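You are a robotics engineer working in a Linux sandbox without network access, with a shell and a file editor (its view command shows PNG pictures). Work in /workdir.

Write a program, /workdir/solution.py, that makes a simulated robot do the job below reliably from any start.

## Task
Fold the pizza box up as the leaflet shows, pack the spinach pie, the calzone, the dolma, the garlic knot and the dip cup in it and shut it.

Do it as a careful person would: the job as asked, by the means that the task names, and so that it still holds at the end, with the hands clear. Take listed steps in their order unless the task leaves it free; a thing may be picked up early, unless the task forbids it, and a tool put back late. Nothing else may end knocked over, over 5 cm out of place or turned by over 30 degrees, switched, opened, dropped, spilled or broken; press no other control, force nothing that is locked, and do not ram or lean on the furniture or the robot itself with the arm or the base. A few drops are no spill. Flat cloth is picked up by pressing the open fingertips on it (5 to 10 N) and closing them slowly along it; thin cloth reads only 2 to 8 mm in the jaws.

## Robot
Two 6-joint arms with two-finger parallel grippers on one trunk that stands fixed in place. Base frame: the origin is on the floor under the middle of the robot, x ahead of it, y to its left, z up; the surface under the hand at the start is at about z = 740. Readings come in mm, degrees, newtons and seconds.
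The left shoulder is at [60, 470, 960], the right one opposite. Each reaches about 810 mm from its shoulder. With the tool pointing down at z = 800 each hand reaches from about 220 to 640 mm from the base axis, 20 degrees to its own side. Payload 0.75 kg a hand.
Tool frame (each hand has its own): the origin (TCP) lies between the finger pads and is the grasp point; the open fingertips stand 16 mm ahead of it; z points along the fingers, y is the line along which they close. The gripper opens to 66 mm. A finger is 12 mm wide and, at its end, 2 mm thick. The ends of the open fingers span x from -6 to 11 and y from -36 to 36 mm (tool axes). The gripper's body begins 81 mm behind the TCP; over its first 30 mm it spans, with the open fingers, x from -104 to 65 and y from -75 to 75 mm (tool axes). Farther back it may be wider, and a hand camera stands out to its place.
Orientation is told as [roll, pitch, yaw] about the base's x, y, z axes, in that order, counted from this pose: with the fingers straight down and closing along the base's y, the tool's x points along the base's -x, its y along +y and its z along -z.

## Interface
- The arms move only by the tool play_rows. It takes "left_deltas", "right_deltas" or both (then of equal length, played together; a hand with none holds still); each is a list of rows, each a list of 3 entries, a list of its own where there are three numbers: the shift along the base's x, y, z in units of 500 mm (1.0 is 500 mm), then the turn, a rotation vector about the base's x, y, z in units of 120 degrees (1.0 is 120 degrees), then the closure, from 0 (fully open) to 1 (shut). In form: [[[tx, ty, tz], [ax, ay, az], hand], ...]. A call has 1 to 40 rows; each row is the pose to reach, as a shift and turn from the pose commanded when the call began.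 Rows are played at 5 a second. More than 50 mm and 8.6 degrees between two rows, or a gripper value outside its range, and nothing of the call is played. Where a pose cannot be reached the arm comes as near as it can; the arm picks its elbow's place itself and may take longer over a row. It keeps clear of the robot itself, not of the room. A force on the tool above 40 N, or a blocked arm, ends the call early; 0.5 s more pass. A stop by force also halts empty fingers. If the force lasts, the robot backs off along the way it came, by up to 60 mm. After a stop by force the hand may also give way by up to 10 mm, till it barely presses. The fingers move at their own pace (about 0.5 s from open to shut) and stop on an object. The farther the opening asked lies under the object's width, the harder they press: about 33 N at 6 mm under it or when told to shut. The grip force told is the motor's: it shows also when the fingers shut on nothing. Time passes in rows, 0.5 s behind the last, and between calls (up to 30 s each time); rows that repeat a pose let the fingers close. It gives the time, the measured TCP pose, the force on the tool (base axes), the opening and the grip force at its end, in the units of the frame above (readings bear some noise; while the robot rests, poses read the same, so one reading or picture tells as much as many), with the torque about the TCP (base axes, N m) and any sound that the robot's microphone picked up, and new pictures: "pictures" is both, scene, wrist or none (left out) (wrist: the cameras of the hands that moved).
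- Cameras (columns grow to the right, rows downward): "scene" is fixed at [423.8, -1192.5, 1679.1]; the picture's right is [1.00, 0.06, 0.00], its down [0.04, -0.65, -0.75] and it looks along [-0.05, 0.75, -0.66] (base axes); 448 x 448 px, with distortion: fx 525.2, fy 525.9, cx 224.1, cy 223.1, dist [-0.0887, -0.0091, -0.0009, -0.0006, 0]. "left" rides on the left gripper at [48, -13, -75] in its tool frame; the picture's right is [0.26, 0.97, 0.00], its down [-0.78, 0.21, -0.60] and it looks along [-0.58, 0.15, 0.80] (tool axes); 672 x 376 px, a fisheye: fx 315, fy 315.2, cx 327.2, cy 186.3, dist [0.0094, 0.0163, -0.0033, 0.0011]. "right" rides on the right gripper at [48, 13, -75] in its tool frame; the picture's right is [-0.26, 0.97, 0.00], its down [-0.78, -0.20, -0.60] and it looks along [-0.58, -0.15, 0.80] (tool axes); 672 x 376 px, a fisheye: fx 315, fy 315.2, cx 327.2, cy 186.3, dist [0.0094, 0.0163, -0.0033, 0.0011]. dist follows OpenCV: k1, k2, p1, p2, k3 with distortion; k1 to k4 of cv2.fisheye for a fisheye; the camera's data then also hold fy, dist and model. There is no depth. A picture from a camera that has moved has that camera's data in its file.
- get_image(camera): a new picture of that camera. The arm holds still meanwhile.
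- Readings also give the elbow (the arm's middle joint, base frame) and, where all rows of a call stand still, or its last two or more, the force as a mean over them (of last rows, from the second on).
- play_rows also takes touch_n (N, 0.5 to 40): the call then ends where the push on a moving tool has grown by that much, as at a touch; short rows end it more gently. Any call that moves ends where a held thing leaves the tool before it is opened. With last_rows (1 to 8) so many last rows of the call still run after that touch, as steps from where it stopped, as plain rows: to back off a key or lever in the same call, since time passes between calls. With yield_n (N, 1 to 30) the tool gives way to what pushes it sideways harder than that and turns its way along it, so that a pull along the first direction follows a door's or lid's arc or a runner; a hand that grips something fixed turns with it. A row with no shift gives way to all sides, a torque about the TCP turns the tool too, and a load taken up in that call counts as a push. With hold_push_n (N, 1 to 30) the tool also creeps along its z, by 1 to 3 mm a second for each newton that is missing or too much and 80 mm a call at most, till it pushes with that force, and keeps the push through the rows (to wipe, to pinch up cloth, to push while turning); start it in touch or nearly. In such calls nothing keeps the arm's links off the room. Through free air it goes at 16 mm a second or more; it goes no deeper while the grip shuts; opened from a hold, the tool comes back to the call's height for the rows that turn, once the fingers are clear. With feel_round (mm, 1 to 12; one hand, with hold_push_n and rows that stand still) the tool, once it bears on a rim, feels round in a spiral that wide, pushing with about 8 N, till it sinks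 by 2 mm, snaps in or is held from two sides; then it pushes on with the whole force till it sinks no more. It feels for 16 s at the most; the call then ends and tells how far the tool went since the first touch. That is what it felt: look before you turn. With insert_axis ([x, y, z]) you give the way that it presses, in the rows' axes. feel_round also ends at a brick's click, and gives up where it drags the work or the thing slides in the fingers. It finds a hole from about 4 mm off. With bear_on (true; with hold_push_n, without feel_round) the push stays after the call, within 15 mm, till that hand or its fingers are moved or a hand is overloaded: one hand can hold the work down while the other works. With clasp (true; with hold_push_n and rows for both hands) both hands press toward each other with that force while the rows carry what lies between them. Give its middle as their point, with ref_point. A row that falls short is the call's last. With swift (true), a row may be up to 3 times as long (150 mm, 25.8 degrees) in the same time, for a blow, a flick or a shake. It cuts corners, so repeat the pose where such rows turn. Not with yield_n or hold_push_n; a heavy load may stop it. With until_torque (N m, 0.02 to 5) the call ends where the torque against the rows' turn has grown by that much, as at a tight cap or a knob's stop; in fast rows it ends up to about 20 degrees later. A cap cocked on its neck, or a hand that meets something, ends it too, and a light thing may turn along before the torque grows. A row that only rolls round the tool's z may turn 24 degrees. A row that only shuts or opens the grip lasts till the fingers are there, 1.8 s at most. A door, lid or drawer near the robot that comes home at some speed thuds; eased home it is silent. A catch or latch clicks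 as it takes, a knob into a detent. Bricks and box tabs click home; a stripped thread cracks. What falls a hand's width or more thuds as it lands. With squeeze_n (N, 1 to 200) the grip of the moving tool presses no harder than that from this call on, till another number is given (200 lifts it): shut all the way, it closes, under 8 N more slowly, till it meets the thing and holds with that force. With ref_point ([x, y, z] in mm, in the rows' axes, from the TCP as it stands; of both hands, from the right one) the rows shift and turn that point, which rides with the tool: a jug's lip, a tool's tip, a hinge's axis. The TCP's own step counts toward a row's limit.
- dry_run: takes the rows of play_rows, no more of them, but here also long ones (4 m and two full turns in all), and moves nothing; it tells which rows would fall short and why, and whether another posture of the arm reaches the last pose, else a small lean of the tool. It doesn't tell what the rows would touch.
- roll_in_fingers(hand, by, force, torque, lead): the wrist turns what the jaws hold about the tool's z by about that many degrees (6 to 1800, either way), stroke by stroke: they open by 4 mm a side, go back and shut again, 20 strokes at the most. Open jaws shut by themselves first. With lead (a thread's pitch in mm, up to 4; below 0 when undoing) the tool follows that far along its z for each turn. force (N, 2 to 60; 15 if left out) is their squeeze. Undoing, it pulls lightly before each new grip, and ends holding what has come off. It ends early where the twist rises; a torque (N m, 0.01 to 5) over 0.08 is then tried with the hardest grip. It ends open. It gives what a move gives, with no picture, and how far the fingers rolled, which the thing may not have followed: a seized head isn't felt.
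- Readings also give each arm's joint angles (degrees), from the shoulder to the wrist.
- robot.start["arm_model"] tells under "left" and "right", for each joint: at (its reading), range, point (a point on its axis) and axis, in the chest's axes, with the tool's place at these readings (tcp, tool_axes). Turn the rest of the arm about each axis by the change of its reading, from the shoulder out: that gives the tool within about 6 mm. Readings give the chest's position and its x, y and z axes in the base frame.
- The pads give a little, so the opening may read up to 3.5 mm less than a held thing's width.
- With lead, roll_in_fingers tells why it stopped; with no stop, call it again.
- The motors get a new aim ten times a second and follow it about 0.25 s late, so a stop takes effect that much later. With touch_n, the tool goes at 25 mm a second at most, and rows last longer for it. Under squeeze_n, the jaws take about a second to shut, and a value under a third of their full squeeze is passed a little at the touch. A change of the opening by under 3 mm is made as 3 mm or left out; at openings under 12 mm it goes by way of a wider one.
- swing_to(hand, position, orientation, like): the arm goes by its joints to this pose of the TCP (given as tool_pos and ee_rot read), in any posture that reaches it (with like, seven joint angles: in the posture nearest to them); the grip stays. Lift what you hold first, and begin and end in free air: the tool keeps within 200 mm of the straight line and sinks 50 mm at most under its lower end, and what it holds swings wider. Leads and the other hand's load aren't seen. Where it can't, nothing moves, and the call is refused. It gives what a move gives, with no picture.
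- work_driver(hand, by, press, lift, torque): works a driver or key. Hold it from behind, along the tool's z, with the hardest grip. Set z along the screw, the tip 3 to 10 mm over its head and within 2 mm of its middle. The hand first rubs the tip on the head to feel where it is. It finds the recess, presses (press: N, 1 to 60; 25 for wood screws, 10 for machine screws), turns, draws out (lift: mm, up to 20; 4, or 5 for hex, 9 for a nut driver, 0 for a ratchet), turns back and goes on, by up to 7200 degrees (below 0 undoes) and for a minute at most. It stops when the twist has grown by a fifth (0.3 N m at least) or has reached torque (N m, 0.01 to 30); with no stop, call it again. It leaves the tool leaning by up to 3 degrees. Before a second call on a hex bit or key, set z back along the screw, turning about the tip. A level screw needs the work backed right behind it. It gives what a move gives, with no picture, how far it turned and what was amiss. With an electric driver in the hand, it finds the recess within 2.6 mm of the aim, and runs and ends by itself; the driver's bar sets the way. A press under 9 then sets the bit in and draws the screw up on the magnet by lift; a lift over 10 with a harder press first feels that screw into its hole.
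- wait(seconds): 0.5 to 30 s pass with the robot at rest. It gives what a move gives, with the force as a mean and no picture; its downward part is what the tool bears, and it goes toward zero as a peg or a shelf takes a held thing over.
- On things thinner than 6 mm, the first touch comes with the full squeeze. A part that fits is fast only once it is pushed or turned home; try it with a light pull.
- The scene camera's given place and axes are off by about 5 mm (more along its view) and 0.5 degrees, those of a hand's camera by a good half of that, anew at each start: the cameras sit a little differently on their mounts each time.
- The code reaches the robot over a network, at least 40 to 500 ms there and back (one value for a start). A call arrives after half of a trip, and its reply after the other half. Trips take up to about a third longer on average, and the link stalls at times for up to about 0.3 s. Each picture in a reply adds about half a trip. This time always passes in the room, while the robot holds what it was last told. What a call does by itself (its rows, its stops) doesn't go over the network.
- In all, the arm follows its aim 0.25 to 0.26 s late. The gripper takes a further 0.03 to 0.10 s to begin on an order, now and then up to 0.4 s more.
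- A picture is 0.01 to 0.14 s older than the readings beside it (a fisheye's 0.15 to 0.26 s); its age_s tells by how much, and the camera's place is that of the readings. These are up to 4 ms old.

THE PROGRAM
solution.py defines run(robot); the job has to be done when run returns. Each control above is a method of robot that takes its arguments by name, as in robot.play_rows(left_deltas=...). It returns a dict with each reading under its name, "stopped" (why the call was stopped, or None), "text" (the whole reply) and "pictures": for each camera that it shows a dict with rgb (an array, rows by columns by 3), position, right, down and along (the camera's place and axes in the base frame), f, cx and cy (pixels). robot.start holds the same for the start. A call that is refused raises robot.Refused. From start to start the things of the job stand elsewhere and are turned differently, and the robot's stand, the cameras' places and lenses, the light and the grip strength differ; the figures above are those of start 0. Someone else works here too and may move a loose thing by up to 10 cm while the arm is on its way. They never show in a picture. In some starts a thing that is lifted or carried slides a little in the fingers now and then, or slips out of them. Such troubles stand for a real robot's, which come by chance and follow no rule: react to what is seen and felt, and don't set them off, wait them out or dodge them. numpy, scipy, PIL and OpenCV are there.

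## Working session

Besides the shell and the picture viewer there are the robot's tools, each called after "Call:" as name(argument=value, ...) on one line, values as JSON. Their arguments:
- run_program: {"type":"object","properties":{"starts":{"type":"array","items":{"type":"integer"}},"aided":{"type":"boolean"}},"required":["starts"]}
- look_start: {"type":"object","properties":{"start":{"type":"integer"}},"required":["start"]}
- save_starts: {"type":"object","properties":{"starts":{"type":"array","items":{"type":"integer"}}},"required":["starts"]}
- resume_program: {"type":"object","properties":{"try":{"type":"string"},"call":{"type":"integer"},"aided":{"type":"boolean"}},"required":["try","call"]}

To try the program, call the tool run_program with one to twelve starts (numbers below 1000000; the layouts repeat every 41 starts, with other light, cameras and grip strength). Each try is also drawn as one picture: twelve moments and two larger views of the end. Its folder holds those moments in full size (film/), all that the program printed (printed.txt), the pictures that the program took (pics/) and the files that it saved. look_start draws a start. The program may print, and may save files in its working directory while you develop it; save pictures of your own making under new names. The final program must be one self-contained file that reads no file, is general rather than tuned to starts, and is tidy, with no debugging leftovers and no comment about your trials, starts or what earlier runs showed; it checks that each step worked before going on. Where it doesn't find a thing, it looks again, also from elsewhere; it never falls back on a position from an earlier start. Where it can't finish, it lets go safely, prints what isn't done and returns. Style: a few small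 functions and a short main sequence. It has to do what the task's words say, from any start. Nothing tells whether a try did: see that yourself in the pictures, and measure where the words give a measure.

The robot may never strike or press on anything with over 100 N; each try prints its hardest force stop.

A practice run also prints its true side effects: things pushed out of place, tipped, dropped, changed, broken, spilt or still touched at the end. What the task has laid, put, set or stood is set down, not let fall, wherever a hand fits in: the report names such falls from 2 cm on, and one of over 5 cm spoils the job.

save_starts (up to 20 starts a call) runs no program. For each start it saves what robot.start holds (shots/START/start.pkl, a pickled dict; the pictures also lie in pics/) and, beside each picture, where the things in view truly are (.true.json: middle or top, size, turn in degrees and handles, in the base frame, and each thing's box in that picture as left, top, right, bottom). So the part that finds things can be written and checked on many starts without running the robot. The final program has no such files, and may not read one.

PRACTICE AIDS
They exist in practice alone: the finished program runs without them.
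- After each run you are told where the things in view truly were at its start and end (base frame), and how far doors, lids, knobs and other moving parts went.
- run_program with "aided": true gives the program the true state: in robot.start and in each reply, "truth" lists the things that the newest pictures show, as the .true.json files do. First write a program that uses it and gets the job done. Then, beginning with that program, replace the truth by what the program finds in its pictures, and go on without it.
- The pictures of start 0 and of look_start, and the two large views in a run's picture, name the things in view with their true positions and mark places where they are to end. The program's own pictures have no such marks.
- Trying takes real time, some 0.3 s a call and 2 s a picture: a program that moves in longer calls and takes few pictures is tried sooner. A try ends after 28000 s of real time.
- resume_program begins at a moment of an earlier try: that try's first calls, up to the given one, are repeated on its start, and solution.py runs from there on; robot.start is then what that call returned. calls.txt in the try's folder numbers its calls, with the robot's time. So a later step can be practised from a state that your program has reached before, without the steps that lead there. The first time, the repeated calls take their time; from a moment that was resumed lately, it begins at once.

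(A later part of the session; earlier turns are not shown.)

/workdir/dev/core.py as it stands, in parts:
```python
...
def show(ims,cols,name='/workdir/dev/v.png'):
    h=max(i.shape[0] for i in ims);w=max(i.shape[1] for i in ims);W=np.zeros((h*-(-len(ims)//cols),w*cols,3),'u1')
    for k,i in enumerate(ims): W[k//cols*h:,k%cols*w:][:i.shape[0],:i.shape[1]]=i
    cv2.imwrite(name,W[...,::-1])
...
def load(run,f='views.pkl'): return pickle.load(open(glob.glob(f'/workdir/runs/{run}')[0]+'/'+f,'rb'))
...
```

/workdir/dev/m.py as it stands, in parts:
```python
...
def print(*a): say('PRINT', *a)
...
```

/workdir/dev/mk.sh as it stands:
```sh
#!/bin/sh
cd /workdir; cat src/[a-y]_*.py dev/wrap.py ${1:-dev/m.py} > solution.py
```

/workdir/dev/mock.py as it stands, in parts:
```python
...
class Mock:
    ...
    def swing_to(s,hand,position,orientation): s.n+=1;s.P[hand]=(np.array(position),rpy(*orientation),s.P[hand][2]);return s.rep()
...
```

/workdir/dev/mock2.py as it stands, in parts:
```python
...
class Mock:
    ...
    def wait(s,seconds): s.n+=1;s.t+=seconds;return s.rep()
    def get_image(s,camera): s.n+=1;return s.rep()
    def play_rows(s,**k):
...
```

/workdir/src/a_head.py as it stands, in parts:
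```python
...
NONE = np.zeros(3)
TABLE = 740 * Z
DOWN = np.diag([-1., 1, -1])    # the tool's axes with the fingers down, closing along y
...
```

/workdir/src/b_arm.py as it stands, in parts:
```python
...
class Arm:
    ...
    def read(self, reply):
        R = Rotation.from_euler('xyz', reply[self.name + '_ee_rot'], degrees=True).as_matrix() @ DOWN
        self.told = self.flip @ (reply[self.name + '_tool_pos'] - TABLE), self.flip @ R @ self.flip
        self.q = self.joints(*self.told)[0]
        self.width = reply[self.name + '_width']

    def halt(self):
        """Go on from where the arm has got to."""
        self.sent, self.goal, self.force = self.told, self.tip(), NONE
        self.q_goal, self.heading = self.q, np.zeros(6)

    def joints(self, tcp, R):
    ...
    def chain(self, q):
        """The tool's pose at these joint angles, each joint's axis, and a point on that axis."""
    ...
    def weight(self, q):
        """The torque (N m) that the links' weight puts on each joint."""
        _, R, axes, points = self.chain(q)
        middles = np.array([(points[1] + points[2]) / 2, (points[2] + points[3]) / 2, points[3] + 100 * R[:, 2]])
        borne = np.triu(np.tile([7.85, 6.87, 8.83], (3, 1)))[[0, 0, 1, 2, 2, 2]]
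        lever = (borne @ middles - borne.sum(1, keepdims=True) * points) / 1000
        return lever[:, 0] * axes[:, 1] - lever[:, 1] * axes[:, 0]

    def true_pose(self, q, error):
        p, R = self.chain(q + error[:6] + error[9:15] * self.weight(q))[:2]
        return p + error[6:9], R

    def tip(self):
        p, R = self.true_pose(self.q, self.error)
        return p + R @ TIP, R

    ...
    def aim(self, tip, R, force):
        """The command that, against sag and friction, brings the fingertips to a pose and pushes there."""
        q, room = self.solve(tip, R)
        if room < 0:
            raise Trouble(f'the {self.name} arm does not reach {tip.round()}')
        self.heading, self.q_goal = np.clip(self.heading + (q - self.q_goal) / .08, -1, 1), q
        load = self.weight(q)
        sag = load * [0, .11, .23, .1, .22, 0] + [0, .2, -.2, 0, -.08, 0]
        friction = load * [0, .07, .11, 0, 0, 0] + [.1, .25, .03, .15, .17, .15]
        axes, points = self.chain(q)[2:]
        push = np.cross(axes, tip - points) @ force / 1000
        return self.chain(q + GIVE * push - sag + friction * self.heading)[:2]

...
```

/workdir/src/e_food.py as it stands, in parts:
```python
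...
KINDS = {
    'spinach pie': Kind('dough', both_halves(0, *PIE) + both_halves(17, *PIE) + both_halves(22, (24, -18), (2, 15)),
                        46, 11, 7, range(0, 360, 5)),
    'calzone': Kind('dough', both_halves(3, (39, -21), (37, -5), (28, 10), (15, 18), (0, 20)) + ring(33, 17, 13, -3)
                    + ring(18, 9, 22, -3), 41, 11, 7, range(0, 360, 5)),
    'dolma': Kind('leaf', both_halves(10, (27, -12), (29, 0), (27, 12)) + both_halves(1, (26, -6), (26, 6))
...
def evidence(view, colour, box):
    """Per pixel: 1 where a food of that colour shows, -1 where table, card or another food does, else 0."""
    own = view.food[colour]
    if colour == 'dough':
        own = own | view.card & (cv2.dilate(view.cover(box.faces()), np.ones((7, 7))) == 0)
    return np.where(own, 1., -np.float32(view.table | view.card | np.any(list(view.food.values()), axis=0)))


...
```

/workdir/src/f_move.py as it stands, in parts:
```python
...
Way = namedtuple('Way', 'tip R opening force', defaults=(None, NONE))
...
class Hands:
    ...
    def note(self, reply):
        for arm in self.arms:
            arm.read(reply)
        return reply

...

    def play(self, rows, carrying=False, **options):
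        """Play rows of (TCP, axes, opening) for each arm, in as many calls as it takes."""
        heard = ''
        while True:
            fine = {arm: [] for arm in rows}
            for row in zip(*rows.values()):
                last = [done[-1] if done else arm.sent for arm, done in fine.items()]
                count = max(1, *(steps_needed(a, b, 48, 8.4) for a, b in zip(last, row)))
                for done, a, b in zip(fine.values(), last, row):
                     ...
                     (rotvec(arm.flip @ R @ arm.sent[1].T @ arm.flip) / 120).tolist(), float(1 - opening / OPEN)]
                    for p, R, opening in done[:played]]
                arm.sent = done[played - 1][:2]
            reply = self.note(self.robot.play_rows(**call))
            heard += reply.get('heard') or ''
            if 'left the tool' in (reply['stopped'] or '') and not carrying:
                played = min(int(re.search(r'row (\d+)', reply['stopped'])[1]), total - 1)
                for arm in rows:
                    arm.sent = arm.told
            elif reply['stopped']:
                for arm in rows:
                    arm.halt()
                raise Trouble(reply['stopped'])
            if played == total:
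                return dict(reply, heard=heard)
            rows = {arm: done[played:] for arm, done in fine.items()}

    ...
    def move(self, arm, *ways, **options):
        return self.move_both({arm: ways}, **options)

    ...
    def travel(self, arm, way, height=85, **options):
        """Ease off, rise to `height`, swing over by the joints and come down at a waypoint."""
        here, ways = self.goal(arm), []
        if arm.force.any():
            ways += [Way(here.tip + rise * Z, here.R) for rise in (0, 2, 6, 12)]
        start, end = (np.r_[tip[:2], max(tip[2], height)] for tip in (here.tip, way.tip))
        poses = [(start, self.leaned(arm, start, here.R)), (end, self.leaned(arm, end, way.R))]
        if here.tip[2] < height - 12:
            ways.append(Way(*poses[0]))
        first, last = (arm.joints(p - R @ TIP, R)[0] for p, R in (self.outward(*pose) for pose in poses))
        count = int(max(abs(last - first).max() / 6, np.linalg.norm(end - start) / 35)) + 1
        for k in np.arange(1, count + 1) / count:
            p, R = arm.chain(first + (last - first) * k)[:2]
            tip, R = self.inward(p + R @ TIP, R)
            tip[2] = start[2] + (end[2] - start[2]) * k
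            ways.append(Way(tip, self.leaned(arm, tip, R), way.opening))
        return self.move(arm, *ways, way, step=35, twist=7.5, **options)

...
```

```bash
cd /workdir/dev; cat bot.py | head -120; cat geo.py | head -90
```

```text
LOG=[];OUT=[]
def say(*a): OUT.append(' '.join(str(x) for x in a))
def rv(R): return Rot.from_matrix(R).as_rotvec(degrees=True)
def ex(v): return Rot.from_rotvec(v,degrees=True).as_matrix()
def hand(yaw,lu=0,lv=0): return ex([-lv,lu,0])@Rz(yaw)@R0
TIP=np.array([2.5,0,16])
def at(p,R,side,w=66):
    "pose that puts the lowest inner corner of one finger (the one toward `side`, a direction) at p"
    k=np.sign(R[:,1]@side);x=np.clip(-R[2,0]*100,-6,6)
    return np.asarray(p,float)-R@[x,k*w/2,0]
U=np.array([1.,0,0]);V=np.array([0,1.,0]);Z=np.array([0,0,1.])
def cs(a): return np.cos(np.radians(a)),np.sin(np.radians(a))
def gtau(h,q):
    p,R,ax,pt=fk(h,q)
    ms=[(pt[1]+pt[2])/2,(pt[2]+pt[3])/2,pt[3]+100*R[:,2]];m=[.8,.7,.9]
    return np.array([sum(mm*np.cross((c_-pt[j])/1000,[0,0,-9.81])@ax[j] for k,(c_,mm) in enumerate(zip(ms,m)) if k>=[0,0,1,2,2,2][j]) for j in range(6)])
def lag(h,q,d):
    t=gtau(h,q)
    sag=np.array([0,.11*t[1]+.2,.23*t[2]-.2,.1*t[3],.22*t[4]-.08,0])
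    band=np.array([.1,.07*t[1]+.25,.11*t[2]+.03,.15,.17,.15])
    return sag-band*d
GIVE=np.array([.8,.2,.28,.7,.35,1.])
class Arm:
    def __init__(s,h,r,off):
        s.h=h;s.off=np.array(off,float);s.f=np.zeros(3);s.pt=np.zeros(3);s.d=np.zeros(6);s.bias=np.zeros((2,6))
        s.read(r);s.cmd=fk(h,s.q)[:2];s.qd=s.q.copy();s.want=s.tip();s.g=float(np.clip(1-r[h+'_width']/66,0,1))
    def read(s,r):
        s.q=ik(s.h,r[s.h+'_tool_pos'],rpy(*r[s.h+'_ee_rot']))[0];s.width=r[s.h+'_width'];s.F=np.array(r[s.h+'_wrist_force'])
    def tip(s):
        p,R=fk(s.h,s.q+s.off[:6]+s.off[9:15]*gtau(s.h,s.q))[:2];return p+R@TIP+s.off[6:9],R
    def aim(s,p,R,f):
        q,sp=ik(s.h,p-R@TIP-s.off[6:9],R);q=q-s.off[:6];q=q-s.off[9:15]*gtau(s.h,q)
        if sp<8 or q[1]>69.5 or q[4]>125 or q[4]<10 or abs(q[5])>172: say('BAD POSE',s.h,p,q,sp);raise SystemExit
        s.d=np.clip(s.d+(q-s.qd)/.08,-1,1);s.qd=q
        k=(s.d+1)/2
        _,_,ax,pt=fk(s.h,q);tau=np.cross(ax,p+R@s.pt-pt)@f/1000
        return fk(s.h,q+GIVE*tau-lag(s.h,q,s.d)-k*s.bias[1]-(1-k)*s.bias[0])[:2]
class Bot:
    def __init__(s,robot,offs,B):
        s.r=robot;s.last=robot.start;s.a={h:Arm(h,robot.start,offs[h]) for h in offs};s.B=B
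    def W(s,p,R): return s.B[0]+s.B[1]@np.asarray(p,float),s.B[1]@R
    def inB(s,p,R): return s.B[1].T@(p-s.B[0]),s.B[1].T@R
    def note(s,r):
        s.last=r
        for l in r['text'].split('\n'):
            if 'sound' in l or 'click' in l or 'hear' in l: say('#',l[:150])
        for a in s.a.values(): a.read(r)
        LOG.append(dict(r,cmd={h:a.cmd for h,a in s.a.items()}))
    def swing(s,h,p,R):
        a=s.a[h];s.note(s.r.swing_to(hand=h,position=list(map(float,p)),orientation=torpy(R).tolist()));a.cmd=(np.array(p,float),R);a.qd=a.q.copy();a.want=a.tip();a.d[:]=0
    def path(s,ways,step=25,turn=6,hold=0,**kw):
        """ways: {hand:[(tip,R,g)...]} in box frame, equal counts"""
        P={h:[] for h in ways}
        for i in range(len(next(iter(ways.values())))):
            seg={};n=1
            for h,w in ways.items():
                a=s.a[h];w=w[i];p,R=s.W(w[0],w[1] if w[1] is not None else s.inB(*a.want)[1])
                if len(w)>2 and w[2] is not None:a.g=w[2]
                f=s.B[1]@w[3] if len(w)>3 and w[3] is not None else a.f
                v=rv(R@a.want[1].T);seg[h]=(*a.want,p,v,a.f,f);a.want=(p,R);n=max(n,np.ceil(np.linalg.norm(f-a.f)/3));a.f=f
                n=int(max(n,np.ceil(np.linalg.norm(p-seg[h][0])/step),np.ceil(np.linalg.norm(v)/turn)))
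            for h,(p0,Ra,p,v,f0,f) in seg.items():
                P[h]+=[(*s.a[h].aim(p0+(p-p0)*k/n,ex(v*k/n)@Ra,f0+(f-f0)*k/n),s.a[h].g) for k in range(1,n+1)]
        P={h:q+[q[-1]]*hold for h,q in P.items()}
        while P[h]:
            Q={h:[(*s.a[h].cmd,0)] for h in P}
            for i in range(len(P[h])):
                D={h:(*Q[h][-1][:2],P[h][i][0]-Q[h][-1][0],rv(P[h][i][1]@Q[h][-1][1].T)) for h in P}
                n=1+int(max(max(np.linalg.norm(d[2])/48,np.linalg.norm(d[3])/8.4) for d in D.values()))
                for h,(p,R,dp,dr) in D.items(): Q[h]+=[(p+dp*k/n,ex(dr*k/n)@R,P[h][i][2]) for k in range(1,n+1)]
            k=dict(kw);done=40
            if len(Q[h])>41:k.pop('pictures',None)
            for h in P:
                p0,Ra=s.a[h].cmd;part=Q[h][1:41]
                k[h+'_deltas']=[[((p-p0)/500).tolist(),(rv(R@Ra.T)/120).tolist(),g] for p,R,g in part]
                s.a[h].cmd=part[-1][:2]
            s.note(s.r.play_rows(**k))
            for l in s.last['text'].split('\n'):
                if 'out of reach' in l: say('SHORT',l[:6],l[l.find('row'):][:150]);raise SystemExit
            why=s.last['stopped']
            if why:
                for h in P: a=s.a[h];a.cmd=fk(h,a.q)[:2]
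                if 'left the tool' in why: done=min(int(why.split('row ')[1].split()[0]),len(Q[h])-2) or 1
                else:
                    for h in P: a=s.a[h];a.want=a.tip();a.qd=a.q.copy()
                    break
            P={h:q[1+done:] for h,q in Q.items()}
        for h in P:
            a=s.a[h];p,R=s.inB(*a.tip());w,Q=s.inB(*a.want)
            say(len(LOG),h[0],w.round(0),'e',(p-w).round(1),'F',(s.B[1].T@a.F).round(0),'w',a.width,(s.last['stopped'] or '')[:150])
        if kw.get('pictures','none')!='none' and 'truth' in s.last: s.angles()
    def angles(s):
        if 'truth' not in s.last: return
        T={t['name']:t for t in s.last['truth']};b=T.get('pizza box')
        say('     ',b and (*map(int,b['centre']),int(b['yaw']),b['tilt']),*sorted((''.join(w[0] for w in n.split()[2:]) if len(n.split())>3 else n.split()[2])+'=%d'%round(t['now']) for n,t in T.items() if abs(t.get('now',0))>.5))
    def sync(s,guess=None):
        if type(s.r).__name__=="Mock": s.B=guess or s.B;return
        if not s.last['pictures']: s.look('scene')
        T={t['name']:t for t in s.last['truth']};A=[0j];B=[complex(*T['pizza box']['centre'][:2])]
        for k,v in{'front wall':96.6j,'back wall':-96.7j,'left side':91.5,'right side':-91.5}.items():
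            if 'pizza box '+k in T: A.append(v);B.append(complex(*T['pizza box '+k]['pivot'][:2]))
        A=np.array(A);B=np.array(B);z=((B-B.mean())*np.conj(A-A.mean())).sum();z/=abs(z);c=B.mean()-z*A.mean()
        s.B=(np.array([c.real,c.imag,740]),Rz(np.degrees(np.angle(z))));say('  sync',s.B[0].round(1),np.degrees(np.angle(z)).round(1))
    def go(s,h,p,R=None,g=None,f=None,**kw): s.path({h:[(p,R,g,f)]},**kw)
    def via(s,h,*pts,**kw): s.path({h:[p if isinstance(p,tuple) else (p,None) for p in pts]},**kw)
    def settle(s,h,tol=1.2,n=3):
        a=s.a[h]
        for _ in range(n):
            if np.linalg.norm(a.tip()[0]-a.want[0])<tol: break
            e=a.q-a.qd
            for j in range(6):
                if abs(a.d[j])>.5:a.bias[int(a.d[j]>0),j]+=.8*e[j]
            a.qd=a.q.copy();s.go(h,*s.inB(*a.want))
    def look(s,*cams):
        for c in cams:
            s.last=s.r.get_image(camera=c);LOG.append(s.last)
            if 'truth' in s.last:s.angles()
    def wait(s,t): s.note(s.r.wait(seconds=t))
    def save(s): open('out.txt','w').write('\n'.join(OUT).replace('. ',' ').replace('  ',' ').replace('  ',' '))
OFF0={'left':[-1.02,-0.15,-0.35,2.6,-0.11,0.92,1.88,-0.94,0.87,0.0,-0.04,0.4,-0.08,-0.31,0.0],'right':[1.32,-1.59,0.84,-3.95,-3.91,-0.53,-11.96,6.64,-4.04,0.0,0.13,-0.05,0.22,-0.02,0.0]}
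import numpy as np, cv2, json, pickle
from scipy.spatial.transform import Rotation as Rot
np.set_printoptions(suppress=True,precision=2,linewidth=200)
R0=np.diag([-1.,1,-1])
def rpy(r,p,y): return Rot.from_euler('xyz',[r,p,y],degrees=True).as_matrix()@R0
def torpy(R): return Rot.from_matrix(R@R0).as_euler('xyz',degrees=True)
def Rx(a): a=np.radians(a);c,s=np.cos(a),np.sin(a);return np.array([[1,0,0],[0,c,-s],[0,s,c]])
def Ry(a): a=np.radians(a);c,s=np.cos(a),np.sin(a);return np.array([[c,0,s],[0,1,0],[-s,0,c]])
def Rz(a): a=np.radians(a);c,s=np.cos(a),np.sin(a);return np.array([[c,-s,0],[s,c,0],[0,0,1]])
def unit(v): v=np.asarray(v,float);return v/np.linalg.norm(v,axis=-1,keepdims=True)
SH={'left':np.array([60,470,960.]),'right':np.array([60,-470,960.])}
L1=np.hypot(59.5,300);A1=np.degrees(np.arctan2(59.5,300));L2=300.;L3=199.7
def ik(h,p,R):
    """joint angles q1,q2,q4,q5,q6,q7 and spare reach (mm)"""
    w=np.asarray(p)-L3*R[:,2]-SH[h]
    q1=np.degrees(np.arctan2(w[1],w[0])); r=np.hypot(w[0],w[1]); d=np.linalg.norm(w)
    spare=L1+L2-d; dd=min(d,L1+L2-1e-6)
    e=np.degrees(np.arccos(np.clip((dd*dd-L1*L1-L2*L2)/(2*L1*L2),-1,1)))
    a=np.degrees(np.arctan2(r,w[2])-np.arctan2(L2*np.sin(np.radians(e)),L1+L2*np.cos(np.radians(e))))
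    q2=a-A1;q4=e+A1
    W=(Rz(q1)@Ry(q2+q4)).T@R
    q6=np.degrees(np.arccos(np.clip(W[2,2],-1,1)));q5=np.degrees(np.arctan2(W[1,2],W[0,2]));q7=np.degrees(np.arctan2(W[2,1],-W[2,0]))
    s=-1 if h=='left' else 1
    return np.array([s*q1,q2,q4,s*q5,q6,s*q7]),spare
def camR(c): return np.array([c['right'],c['down'],c['along']]).T
def project(c,P):
    X=(np.asarray(P,float)-np.asarray(c['position']))@camR(c)
    k=c['dist']
    if c['model']=='fisheye':
        r=np.hypot(X[...,0],X[...,1])+1e-9;t=np.arctan2(r,X[...,2]);t2=t*t
        s=t*(1+t2*(k[0]+t2*(k[1]+t2*(k[2]+t2*k[3]))))/r
        x,y=X[...,0]*s,X[...,1]*s
    else:
        a,b=X[...,0]/X[...,2],X[...,1]/X[...,2];r2=a*a+b*b
        s=1+r2*(k[0]+r2*(k[1]+r2*k[4]))
        x=a*s+2*k[2]*a*b+k[3]*(r2+2*a*a);y=b*s+k[2]*(r2+2*b*b)+2*k[3]*a*b
    return np.stack([c['f']*x+c['cx'],c['fy']*y+c['cy']],-1)
def rays(c,uv):
    uv=np.asarray(uv,float);x=(uv[...,0]-c['cx'])/c['f'];y=(uv[...,1]-c['cy'])/c['fy'];k=c['dist']
    if c['model']=='fisheye':
        d=np.hypot(x,y)+1e-9;t=d.copy()
        for _ in range(10):
            t2=t*t;t=d/(1+t2*(k[0]+t2*(k[1]+t2*(k[2]+t2*k[3]))))
        v=np.stack([x/d*np.sin(t),y/d*np.sin(t),np.cos(t)],-1)
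    else:
        a,b=x.copy(),y.copy()
        for _ in range(10):
            r2=a*a+b*b;s=1+r2*(k[0]+r2*(k[1]+r2*k[4]))
            a,b=(x-2*k[2]*a*b-k[3]*(r2+2*a*a))/s,(y-k[2]*(r2+2*b*b)-2*k[3]*a*b)/s
        v=unit(np.stack([a,b,np.ones_like(a)],-1))
    return v@camR(c).T
def onplane(c,uv,z):
    v=rays(c,uv);p=np.asarray(c['position']);return p+v*((z-p[2])/v[...,2])[...,None]
def loadpic(path):
    c=json.load(open(path+'.json'));c['rgb']=cv2.imread(path+'.png')[...,::-1].copy();return c
def fk(h,q):
    """q: 6 joint angles -> tcp, R, axes(6,3), points(6,3)"""
    s=-1 if h=='left' else 1
    R=Rz(s*q[0]);p=SH[h];ax=[s*R[:,2],R[:,1]];pt=[p,p]
    R=R@Ry(q[1]);p=p+R@[59.5,0,300];ax.append(R[:,1]);pt.append(p)
    R=R@Ry(q[2]);p=p+R@[0,0,300];ax.append(s*R[:,2]);pt.append(p)
    R=R@Rz(s*q[3]);ax.append(R[:,1]);pt.append(p)
    R=R@Ry(q[4]);ax.append(s*R[:,2]);pt.append(p)
    R=R@Rz(s*q[5])
    return p+L3*R[:,2],R,np.array(ax),np.array(pt)
def jac(h,q):
    p,R,ax,pt=fk(h,q)
    return np.vstack([np.cross(ax,p-pt).T*np.pi/180,ax.T])
def toolcam(c,p,R):
    d=dict(c);d['position']=R.T@(np.array(c['position'])-p)
    for k in('right','down','along'): d[k]=R.T@np.array(c[k])
    return d
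def corners(c):
    """c: camera in tool frame. Where the outer corner of each open fingertip shows on the plane z=16"""
    out=[]
    for s in(1,-1):
        xs=np.arange(-8,20,.1);ys=s*np.arange(22,48,.1)
        uv=project(c,np.stack(np.broadcast_arrays(xs[:,None],ys[None,:],16.),-1)).astype('f4')
        v=cv2.remap(c['rgb'].max(2).astype('f4'),uv[...,0],uv[...,1],cv2.INTER_LINEAR)
        dark=np.percentile(v,5);light=np.percentile(v,60)
        n,lab,stats,_=cv2.connectedComponentsWithStats((v<(dark+light)/2).astype('u1'))
        i,j=np.nonzero(lab==1+stats[1:,4].argmax())
        k=np.argsort(i-j)[-30:].astype(int)
        out.append([xs[i[k]].mean(),ys[j[k]].mean(),16])
    return np.array(out)
```

```bash
cd /workdir/runs/058_start0; python -c "
import pickle
t=pickle.load(open('tape.pkl','rb'))
for i in (18,19): print(t[i][0],t[i][1]);print(t[i][2]['text']);print(list(t[i][2]))
"; head -20 ../056_start0/out.txt; grep -n "swing" ../056_start0/calls.txt | head
```

```text
19 play_rows
time: 80.0
left_tool_pos: [424.4, 375.1, 767.3]
left_ee_rot: [0.8, 0.0, -34.4]
left_wrist_force: [-0.1, 1.0, 2.5]
left_mean force: [0.34, -0.18, 2.04]
left_wrist_torque: [0.01, -0.01, 0.06]
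left_width: 35.6
left_gripper_force: 5.2
left_joint angles: [15.0, 26.7, 0.0, 114.6, -1.2, 38.5, -18.5]
left_elbow: [242.1, 420.9, 1201.0]
right_tool_pos: [337.7, -418.5, 1010.5]
right_ee_rot: [4.7, 28.7, -0.6]
right_wrist_force: [-1.7, -0.5, -0.8]
right_mean force: [-2.48, -0.09, -0.57]
right_wrist_torque: [-0.01, -0.09, 0.02]
right_width: 66.0
right_gripper_force: 0.1
right_joint angles: [5.2, 4.5, 0.0, 98.9, 7.7, 104.7, 7.1]
right_elbow: [142.0, -461.9, 1253.9]
left joints allow a turn about the tool's z of: [150.0, -190.0]
chest position: [-0.1, -0.0, 960.1]
chest axes: [[1.0, 0.0, 0.0], [0.0, 1.0, 0.0], [0.0, 0.0, 1.0]]
['stopped', 'text', 'time', 'left_tool_pos', 'left_ee_rot', 'left_wrist_force', 'left_mean force', 'left_wrist_torque', 'left_width', 'left_gripper_force', 'left_joint angles', 'left_elbow', 'right_tool_pos', 'right_ee_rot', 'right_wrist_force', 'right_mean force', 'right_wrist_torque', 'right_width', 'right_gripper_force', 'right_joint angles', 'right_elbow', "left joints allow a turn about the tool's z of", 'chest position', 'chest axes', 'truth']
20 play_rows
time: 82.1
left_tool_pos: [427.0, 374.9, 800.9]
left_ee_rot: [0.9, 0.1, -34.5]
left_wrist_force: [1.4, -0.7, 0.2]
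left_wrist_torque: [0.07, 0.04, -0.02]
left_width: 13.3
left_gripper_force: 0.1
left_joint angles: [15.0, 22.2, 0.0, 113.4, -1.2, 44.2, -18.7]
left_elbow: [223.1, 426.1, 1215.0]
right_tool_pos: [337.7, -418.6, 1010.5]
right_ee_rot: [4.7, 28.7, -0.6]
right_wrist_force: [-0.6, 1.0, -1.1]
right_wrist_torque: [-0.02, -0.14, 0.01]
right_width: 66.0
right_gripper_force: 0.0
right_joint angles: [5.2, 4.5, 0.0, 98.9, 7.7, 104.7, 7.1]
right_elbow: [142.0, -461.9, 1253.9]
left joints allow a turn about the tool's z of: [150.0, -190.0]
chest position: [-0.1, -0.0, 960.1]
chest axes: [[1.0, 0.0, 0.0], [0.0, 1.0, 0.0], [0.0, 0.0, 1.0]]
stopped in row 4 (left hand): the held thing left the tool; the commanded pose is now the measured one
['stopped', 'text', 'time', 'left_tool_pos', 'left_ee_rot', 'left_wrist_force', 'left_wrist_torque', 'left_width', 'left_gripper_force', 'left_joint angles', 'left_elbow', 'right_tool_pos', 'right_ee_rot', 'right_wrist_force', 'right_wrist_torque', 'right_width', 'right_gripper_force', 'right_joint angles', 'right_elbow', "left joints allow a turn about the tool's z of", 'chest position', 'chest axes', 'stopped in row 4 (left hand)', 'truth']
3 l [-0 70 20.] e [-1.4 -0.7 -2 ] F [1 1 1.] w 66.0 
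4 l [-0 70 4.] e [-2.6 0.1 -0 ] F [-7 5 16.] w 65.3 
5 r [ -0 -210 20.] e [-1.6 -0.5 1.7] F [1 0 2.] w 66.0 
6 r [ -0 -210 4.] e [-1.7 -2 -0.2] F [-2 -2 16.] w 65.3 
7 l [-79 139 4.] e [-1.5 2.1 0.7] F [ 5 -3 5.] w 66.0 
7 r [ -42 -139 4.] e [ 6.7 -6.1 -0.4] F [ 0 -9 12.] w 66.0 
8 l [-79 139 29.] e [-1.7 1.5 -1.4] F [ 1 -1 -4.] w 66.0 
8 r [ -42 -139 29.] e [-1.9 2.4 0.6] F [ 0 2 -4.] w 66.0 
  (359, 51, 742, 177, 0)
 sync [359.1 50.6 740 ] -2.9
9 l [120 120 110.] e [0.5 1.7 0.6] F [-7 5 -0.] w 66.0 
10 r [-45 0 20.] e [-1.1 -0 -0.4] F [-0 1 2.] w 66.0 
11 r [-45 0 4.] e [-0.5 -0.6 -0.2] F [-5 -8 31.] w 66.0 
12 l [118 35 24.] e [0.9 2.1 0.1] F [-8 7 2.] w 58.0 
13 l [118 35 12.] e [ 1.2 2 -1 ] F [ 1 -1 2.] w 58.0 
14 l [118 35 4.] e [0.2 2.5 0.1] F [-8 8 9.] w 57.5 
15 l [112 35 4.] e [-1.7 1 0.4] F [13 1 -2.] w 60.0 
15 r [-45 0 4.] e [-0.2 0.5 -0.1] F [-12 -6 30.] w 66.0 
16 l [100 35 35.] e [ 1 3.4 -2.3] F [21 -5 1.] w 60.0 
  (358, 53, 741, 178, 0) ls=35
1:1 1.5 s swing_to
2:2 3.4 s swing_to
```

```bash
cd /workdir; grep -c "left the tool" runs/05[3-6]_start0/out.txt; grep -h "left the tool" runs/05[3-6]_start0/out.txt | cut -c1-150
python - <<'E'
import re
def sub(f,a,b,n=1):
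    s=open(f).read();assert s.count(a)>=1,(f,a);open(f,'w').write(s.replace(a,b) if n==0 else s.replace(a,b,n))
open('/workdir/dev/ed.py','w').write('''def sub(f,a,b,n=1):
    f='/workdir/'+(f if '/' in f else 'src/'+f+'.py');s=open(f).read();assert a in s,(f,a);open(f,'w').write(s.replace(a,b) if n==0 else s.replace(a,b,n))
''')
sub('src/b_arm.py','''        self.width = reply[self.name + '_width']

    def halt(self):
        """Go on from where the arm has got to."""
        self.sent, self.goal, self.force = self.told, self.tip(), NONE
        self.q_goal, self.heading = self.q, np.zeros(6)
''','''        self.width, self.posture = reply[self.name + '_width'], reply[self.name + '_joint angles']

    def halt(self):
        """Go on from where the arm has got to. Its command is then only guessed, till it is anchored."""
        self.goal, self.force, self.q_goal, self.heading = self.tip(), NONE, self.q, np.zeros(6)
        self.sent, self.adrift = self.chain(self.q - self.sag(self.q))[:2], True
''')
sub('src/b_arm.py','''    def true_pose(self''','''    def sag(self, q):
        return self.weight(q) * [0, .11, .23, .1, .22, 0] + [0, .2, -.2, 0, -.08, 0]

    def true_pose(self''')
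sub('src/b_arm.py','''        load = self.weight(q)
        sag = load * [0, .11, .23, .1, .22, 0] + [0, .2, -.2, 0, -.08, 0]
        friction = load * [0, .07''','''        friction = self.weight(q) * [0, .07''')
sub('src/b_arm.py','GIVE * push - sag +','GIVE * push - self.sag(q) +')
sub('src/f_move.py','''    def play(self''','''    def anchor(self, arm):
        """Rows count from the last command: make that known by giving it as an absolute pose, in free air."""
        p, R = arm.flip @ arm.sent[0] + TABLE, Rotation.from_matrix(arm.flip @ arm.sent[1] @ arm.flip @ DOWN)
        self.note(self.robot.swing_to(hand=arm.name, position=p.tolist(), like=list(arm.posture),
                                      orientation=R.as_euler('xyz', degrees=True).tolist()))
        arm.adrift = False

    def play(self''')
sub('src/f_move.py','''                    arm.sent = arm.told
''','''                    arm.sent, arm.adrift = arm.told, True
''')
sub('src/f_move.py','''            ways.append(Way(*poses[0]))
''','''            ways.append(Way(*poses[0]))
        if arm.adrift:
            self.move(arm, *ways, Way(*poses[0]))
            self.anchor(arm)
            ways = []
''')
E
sed -i 's/    def get_image/    def swing_to(s,hand,position,orientation,like): s.n+=1;s.P[hand]=(np.array(position),rpy(orientation),s.P[hand][2]);return s.rep()\n    def get_image/; s/h+._wrist_force.:\[0,0,0\]/h+"_joint angles":[0]*7/' dev/mock2.py; sh dev/mk.sh
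```

```text
runs/053_start0/out.txt:0
runs/054_start0/out.txt:0
runs/055_start0/out.txt:0
runs/056_start0/out.txt:0
```

Call:
run_program(starts=[0], aided=true)

```text
start 0: the program ran to its end; ended at 1680 s after 474 calls; force stops 0; side effects: none; picture: runs/059_start0/film.png
truly, at the start (base frame, mm): pizza box middle [398.0, -18.0, 741.0], turned 173.0 degrees; spinach pie middle [447.0, 289.0, 751.0], turned -113.0 degrees; pizza box inside top [398.0, -20.0, 743.0], turned 173.0 degrees; calzone middle [420.0, 380.0, 751.0], turned -29.0 degrees; dolma middle [316.0, -420.0, 750.0], turned 179.0 degrees; garlic knot middle [314.0, -585.0, 751.0], turned -111.0 degrees; dip cup middle [571.0, 173.0, 752.0], turned -172.0 degrees; pizza box right front ear middle [299.0, 118.0, 741.0], turned to -0.0 degrees (shut 90.0, open 0.0); pizza box front wall middle [414.0, 102.0, 741.0], turned to -0.0 degrees (shut 90.0, open 0.0); pizza box wall top middle [417.0, 130.0, 741.0], turned to -0.0 degrees (shut 90.0, open 0.0); pizza box inner wall middle [421.0, 157.0, 741.0], turned to 0.0 degrees (shut 90.0, open 0.0); pizza box right side middle [283.0, -3.0, 741.0], turned to 0.0 degrees (shut 90.0, open 0.0); pizza box left front ear middle [529.0, 88.0, 741.0], turned to -0.0 degrees (shut 90.0, open 0.0); pizza box left side middle [513.0, -33.0, 741.0], turned to 0.0 degrees (shut 90.0, open 0.0); pizza box right back ear middle [267.0, -123.0, 741.0], turned to 0.0 degrees (shut 90.0, open 0.0); pizza box back wall middle [382.0, -138.0, 741.0], turned to -0.0 degrees (shut 90.0, open 0.0)
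truly, at the end (base frame, mm): pizza box middle [396.0, 50.0, 741.0], turned -179.0 degrees; pizza box wall top middle [393.0, 144.0, 791.0], turned to 89.1 degrees (shut 90.0, open 0.0); pizza box front wall middle [393.0, 147.0, 766.0], turned to 89.4 degrees (shut 90.0, open 0.0); pizza box inner wall middle [393.0, 140.0, 766.0], turned to 90.1 degrees (shut 90.0, open 0.0); pizza box lid flap middle [394.0, 136.0, 764.0], turned to 85.3 degrees (shut 90.0, open 0.0); pizza box lid middle [396.0, 43.0, 787.0], turned to 94.4 degrees (shut 90.0, open 0.0); pizza box right side middle [304.0, 48.0, 766.0], turned to 89.9 degrees (shut 90.0, open 0.0); pizza box right lid wing middle [309.0, 44.0, 768.0], turned to 90.2 degrees (shut 90.0, open 0.0); pizza box back wall middle [398.0, -47.0, 766.0], turned to 87.6 degrees (shut 90.0, open 0.0)
truly, parts that move: pizza box right front ear turns from 90 (shut) to 0 (open) degrees: -0 at the start, -59.5 to 147.7 on the way, 89.6 at the end; pizza box front wall turns from 90 (shut) to 0 (open) degrees: -0 at the start, -0 to 90.6 on the way, 89.4 at the end; pizza box wall top turns from 90 (shut) to 0 (open) degrees: -0 at the start, -0 to 97.4 on the way, 89.1 at the end; pizza box inner wall turns from 90 (shut) to 0 (open) degrees: 0 at the start, 0 to 109.6 on the way, 90.1 at the end; pizza box right side turns from 90 (shut) to 0 (open) degrees: 0 at the start, 0 to 154.9 on the way, 89.9 at the end; pizza box left front ear turns from 90 (shut) to 0 (open) degrees: -0 at the start, -75.6 to 149.2 on the way, 89.6 at the end; pizza box left side turns from 90 (shut) to 0 (open) degrees: 0 at the start, 0 to 159.9 on the way, 90.2 at the end; pizza box right back ear turns from 90 (shut) to 0 (open) degrees: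 0 at the start, -59.4 to 156.9 on the way, 89.7 at the end
```

```bash
cd /workdir/runs/059_start0; cat out.txt
```

```text
17 fit 1407 0.000 [404 -19 -7.] [ 5.6 -0.8 -0 ]
17 seek ('spin', 454, 287, 245) ('calz', 428, 380, 330) ('dolm', 322, -419, 0) ('garl', 320, -583, 0) ('dip ', 576, 170, 0)
17 == 0 bring the blank within reach
19 see calzo [428 380 330.] 0.90 d=0 [ 8 -0.] (11.0, 0)
29 carry calzo l cost 28 [400 464 0.] w 49.2
30 see calzo [400 466 0.] 0.90 d=2 [8 2.] (11.0, 0)
32 see spina [453 288 245.] 0.91 d=1 [ 6 -1.] (11.0, 0)
42 carry spina l cost 41 [480 480 180.] w 53.8
43 see spina [478 481 180.] 0.91 d=2 [6 2.] (11.0, 0)
45 see dip c [575 172 0.] 0.92 d=2 [ 4 -1.] (12.0, 0)
55 carry dip c l cost 49 [544 448 0.] w 62.1
56 see dip c [546 446 0.] 0.89 d=3 [4 0.] (12.0, 0)
65 fit 495 0.000 [408 112 -2.] [ 5.7 -0.6 -0 ]
74 fit 516 0.000 [402 134 -1.] [ 6 -1 -0.2]
93 fit 2062 0.001 [401 135 -1.] [ 4.9 -0.6 -0.1]
96 fit 523 0.000 [401 135 -1.] [ 5 -0.3 -0.1]
96 == 1 fold the near side up
114 fit 421 0.003 [404 137 -2.] [ 5 -0.6 0 ] ns=94/92 nfe=0/-33 nbe=0/-33
114 == 2 fold the far side up
123 fit 439 0.002 [371 135 -1.] [ 5 -0.6 0.1] nfe=0/-33 nbe=0/-33
132 fit 403 0.002 [361 136 -1.] [ 4.9 -0.6 0.3] nfe=0/-33 nbe=0/-33
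150 fit 348 0.006 [353 138 0.] [ 5.9 -0.1 0.2] fs=98/96 ffe=0/-43 fbe=0/-43 ns=104/80 nfe=0/-27 nbe=0/-28
150 == 3 fold the near back ear in
163 fit 416 0.007 [354 139 0.] [ 4.7 -0.7 0.5] ffe=0/-43 fbe=0/-43 nfe=0/-27 nbe=95/94
163 == 4 fold the far back ear in
176 fit 489 0.008 [347 141 1.] [ 5.1 -1.4 0.1] ffe=0/-43 fbe=95/92 nfe=0/-27
176 == 5 fold the near front ear in
185 fit 490 0.007 [354 135 1.] [ 5.4 -1.1 -0 ] ffe=0/-43 nfe=0/-27
198 fit 503 0.006 [356 138 1.] [ 4.9 -1 0.1] ffe=0/-43 nfe=90/88
198 == 6 fold the far front ear in
211 fit 560 0.001 [357 141 1.] [ 4.8 -1 0.1] ffe=85/89
211 == 7 roll the front wall in
238 fit 646 0.001 [359 143 1.] [ 5.1 -1.9 0.3] fw=87/89 wt=91/91 iw=97/89
238 == 8 fold the far wing up
256 fit 612 0.000 [360 140 -0.] [ 4.5 -1.6 -0.2] iw=97/89 Fwg=95/97
256 == 9 fold the flap up
274 fit 688 0.000 [362 138 -0.] [ 4.9 -1.8 -0.4] iw=98/89 flap=68/67
274 == 10 fold the near wing up
283 fit 740 0.000 [395 137 0.] [ 5.1 -2.2 -0.3] iw=98/89
301 fit 720 0.000 [397 137 0.] [ 5.2 -2.3 -0.3] iw=99/89 Nwg=94/94
301 == 11 centre the box
310 fit 729 0.000 [402 46 -1.] [ 5 -2.3 -0.5] iw=99/89
319 fit 742 0.000 [397 34 -1.] [ 5.2 -2.1 -0.3] iw=99/89
322 fit 736 0.000 [397 34 -1.] [ 5.4 -2.1 -0.1] iw=99/89
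322 == 12 pack the dolma
324 see dolma [ 322 -420 0.] 0.88 d=1 [6 0.] (10.0, 0)
334 carry dolma r cost 11 [441 -6 269.] w 31.7
335 see dolma [440 -12 90.] 0.78 d=6 [ 5 -1.] (13.0, 0)
338 fit 728 0.000 [397 34 -1.] [ 5.1 -1.8 -0.2] iw=100/89 ffe=85/90
338 == 13 pack the dip cup
340 see dip c [545 445 0.] 0.88 d=0 [3 0.] (12.0, 0)
350 carry dip c l cost 3 [350 5 -1.] w 61.9
351 see dip c [350 8 0.] 0.84 d=3 [ 5 -2.] (15.0, 0)
354 fit 739 0.000 [397 34 -1.] [ 5.3 -1.8 -0.2] iw=100/89
354 == 14 pack the garlic knot
356 see garli [ 321 -584 0.] 0.86 d=1 [7 2.] (11.0, 0)
366 carry garli r cost 9 [402 -5 -1.] w 48.8
PRINT pack the garlic knot: not to be seen: garlic knot
394 fit 738 0.000 [397 34 -1.] [ 5.5 -1.7 -0.2] iw=100/89
394 == 15 pack the spinach pie
396 see spina [477 481 180.] 0.89 d=1 [5 2.] (11.0, 0)
407 carry spina l cost 3 [440 67 -1.] w 54.3
422 seek ('spin', 439, 64, 355)
422 see spina [435 65 0.] 0.71 d=inf [ 3 -3.] (14.0, 0)
425 fit 730 0.000 [397 34 -1.] [ 5.4 -1.7 -0.2] iw=100/89
425 == 16 pack the calzone
427 see calzo [398 466 0.] 0.89 d=3 [6 2.] (11.0, 0)
438 carry calzo l cost 9 [366 72 179.] w 49.2
439 see calzo [364 70 180.] 0.86 d=2 [ 3 -4.] (14.0, 0)
442 fit 736 0.000 [397 34 -1.] [ 5.3 -1.7 -0.2] iw=101/89
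442 == 17 shut the lid
472 fit 664 0.000 [402 47 1.] [ 6.5 -3.9 -0.2] iw=101/90 bw=99/88 lid=80/94 flap=77/85 fs=95/90 fbe=94/90
DONE
474 calls 931 s real
```

View /workdir/runs/059_start0/film.png

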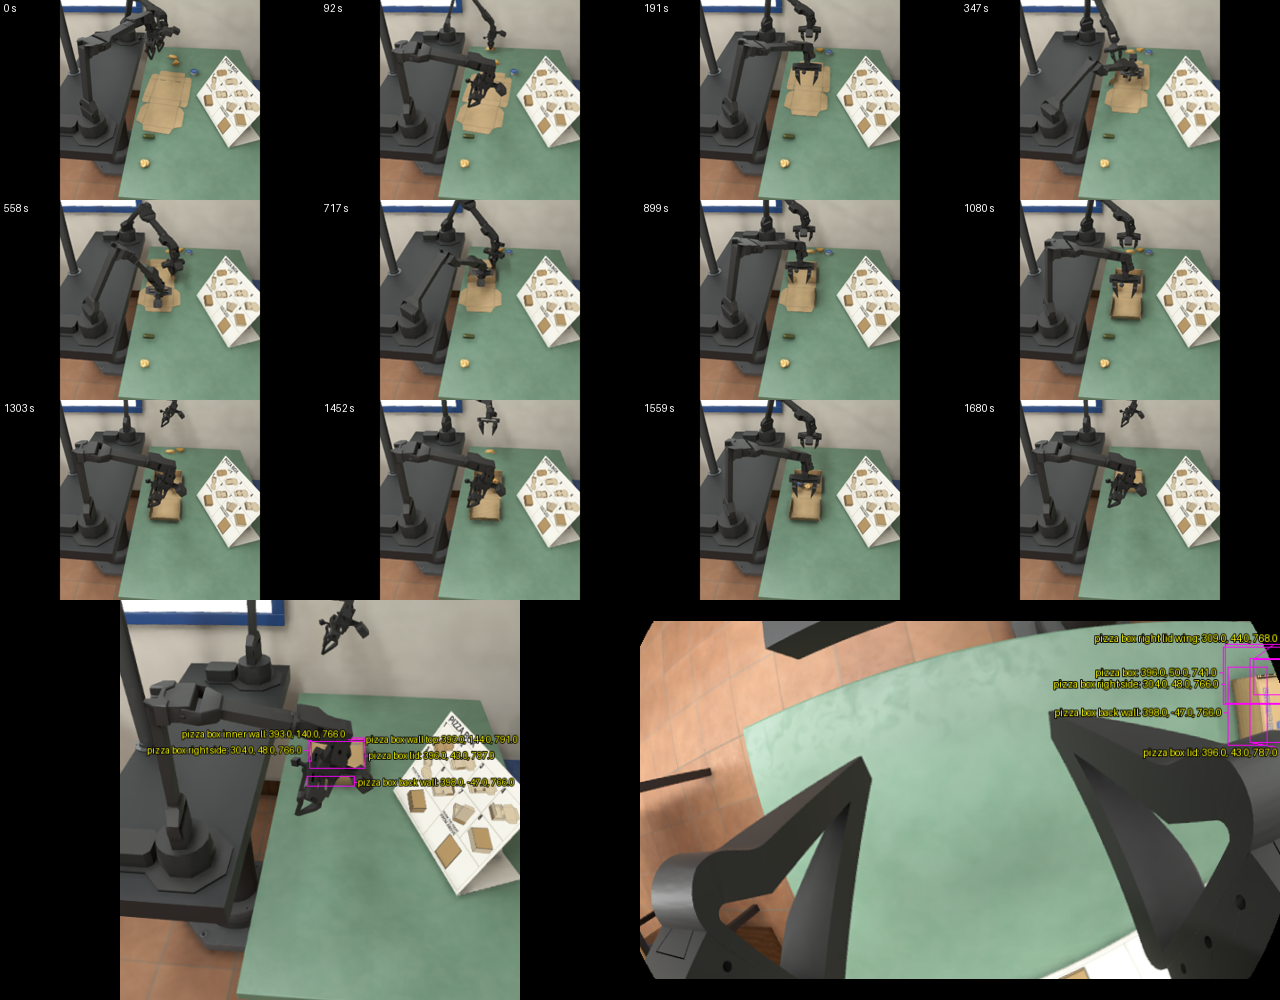

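```bash
cd /workdir/dev; ls ../runs/059_start0/*.pkl | xargs -n1 basename | tr '\n' ' '; cat > w1.py <<'E'
from core import *
ims=[]
for f in sys.argv[2:]:
    job,name,T=load(sys.argv[1],f'food{f}.pkl');pose,score,view=job.seen
    e=evidence(view,KINDS[name].colour,job.box)
    ims+=[view.picture['rgb'],np.uint8(np.dstack([e*127+127]*3))];print(name,pose,score)
show(ims,2)
E
python w1.py 059_start0 335 422 439
```

```text
fit017.pkl fit065.pkl fit074.pkl fit093.pkl fit096.pkl fit114.pkl fit123.pkl fit132.pkl fit150.pkl fit163.pkl fit176.pkl fit185.pkl fit198.pkl fit211.pkl fit238.pkl fit256.pkl fit274.pkl fit283.pkl fit301.pkl fit310.pkl fit319.pkl fit322.pkl fit338.pkl fit354.pkl fit394.pkl fit425.pkl fit442.pkl fit472.pkl food019.pkl food030.pkl food032.pkl food043.pkl food045.pkl food056.pkl food324.pkl food335.pkl food340.pkl food351.pkl food356.pkl food396.pkl food422.pkl food427.pkl food439.pkl stage00.pkl stage01.pkl stage02.pkl stage03.pkl stage04.pkl stage05.pkl stage06.pkl stage07.pkl stage08.pkl stage09.pkl stage10.pkl stage11.pkl stage12.pkl stage13.pkl stage14.pkl stage15.pkl stage16.pkl stage17.pkl tape.pkl dolma [440.1 -11.5  90. ] 0.7783969142750162
spinach pie [435.5  65.4   0. ] 0.7086579152882768
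calzone [364.1  69.9 180. ] 0.857179795926438
```

View /workdir/dev/v.png

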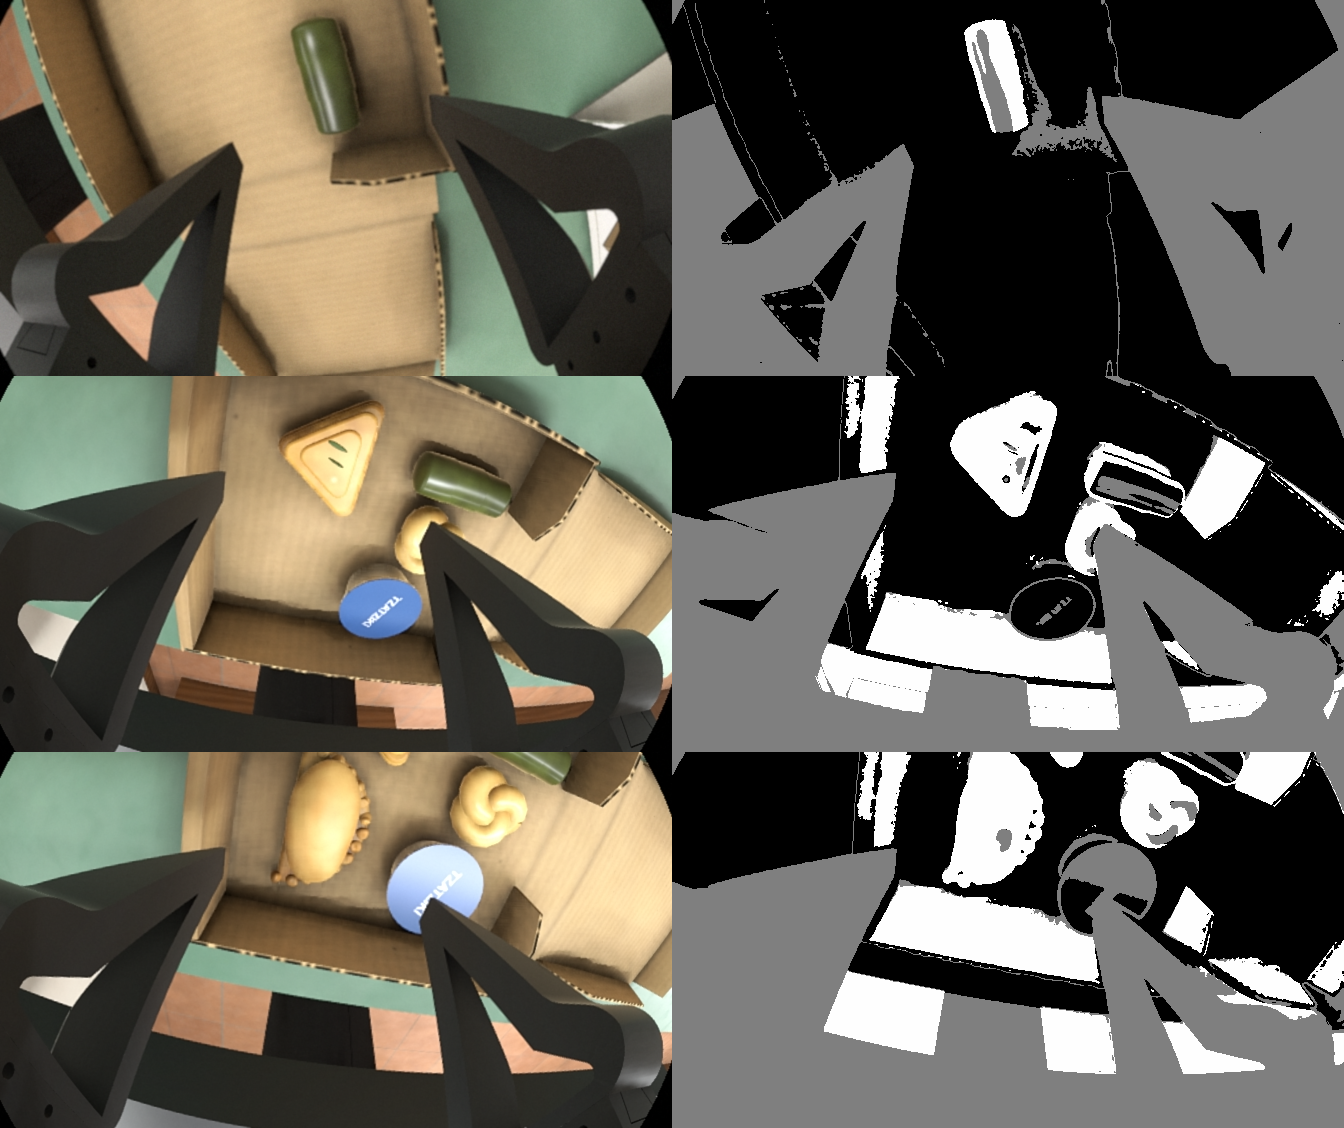

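```bash
cd /workdir/dev; cat u6.py; cat > w2.py <<'E'
from core import *
def feats(view):
    rgb = cv2.GaussianBlur(np.float32(view.picture['rgb']), (0, 0), .7) + 4
    greenish = (rgb[..., 1] > 1.1 * rgb[..., 0]) & (rgb[..., 1] > .95 * rgb[..., 2]) & (rgb[..., 1] > 60)
    rgb /= np.median(rgb[greenish], axis=0)
    r,g,b=np.moveaxis(rgb,2,0);warm,blue,light=np.log(r/g),np.log(b/g),np.log(g)
    return warm,-blue-warm/3,light
if __name__=='__main__':
  ims=[]
  for f in ('422','439'):
    job,name,T=load('059_start0',f'food{f}.pkl');v=job.seen[2];w,y,l=feats(v)
    ims+=[cv2.applyColorMap(np.uint8(np.clip(x,0,1)*255),cv2.COLORMAP_JET)[...,::-1] for x in(w/.8,(y+.1)/.5,(l+1.2)/1.8)]
  show([cv2.resize(i,None,fx=.7,fy=.7) for i in ims],3)
E
python w2.py
```

```text
from core import *
import core,io,contextlib
np.set_printoptions(precision=2)
for s in STARTS:
    job,V,W,T,b1,e1,box=pickle.load(open(f'/tmp/cal{s}.pkl','rb'));job.gauge.adopt(e1)
    t=time.time();o=io.StringIO()
    with contextlib.redirect_stdout(o): f=find_foods(list(KINDS),V,b1)
    tf=truefoods(T,b1);L={l.split()[-6 if 0 else 0]:l[l.index('[')-2:] for l in o.getvalue().splitlines()}
    print(s,round(time.time()-t),*[f'{n[:4]} {ferr(n,f[n],tf[n]).round().astype(int) if n in f else "MISSING"} {L.get(n.split()[0])}' for n in KINDS])
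```

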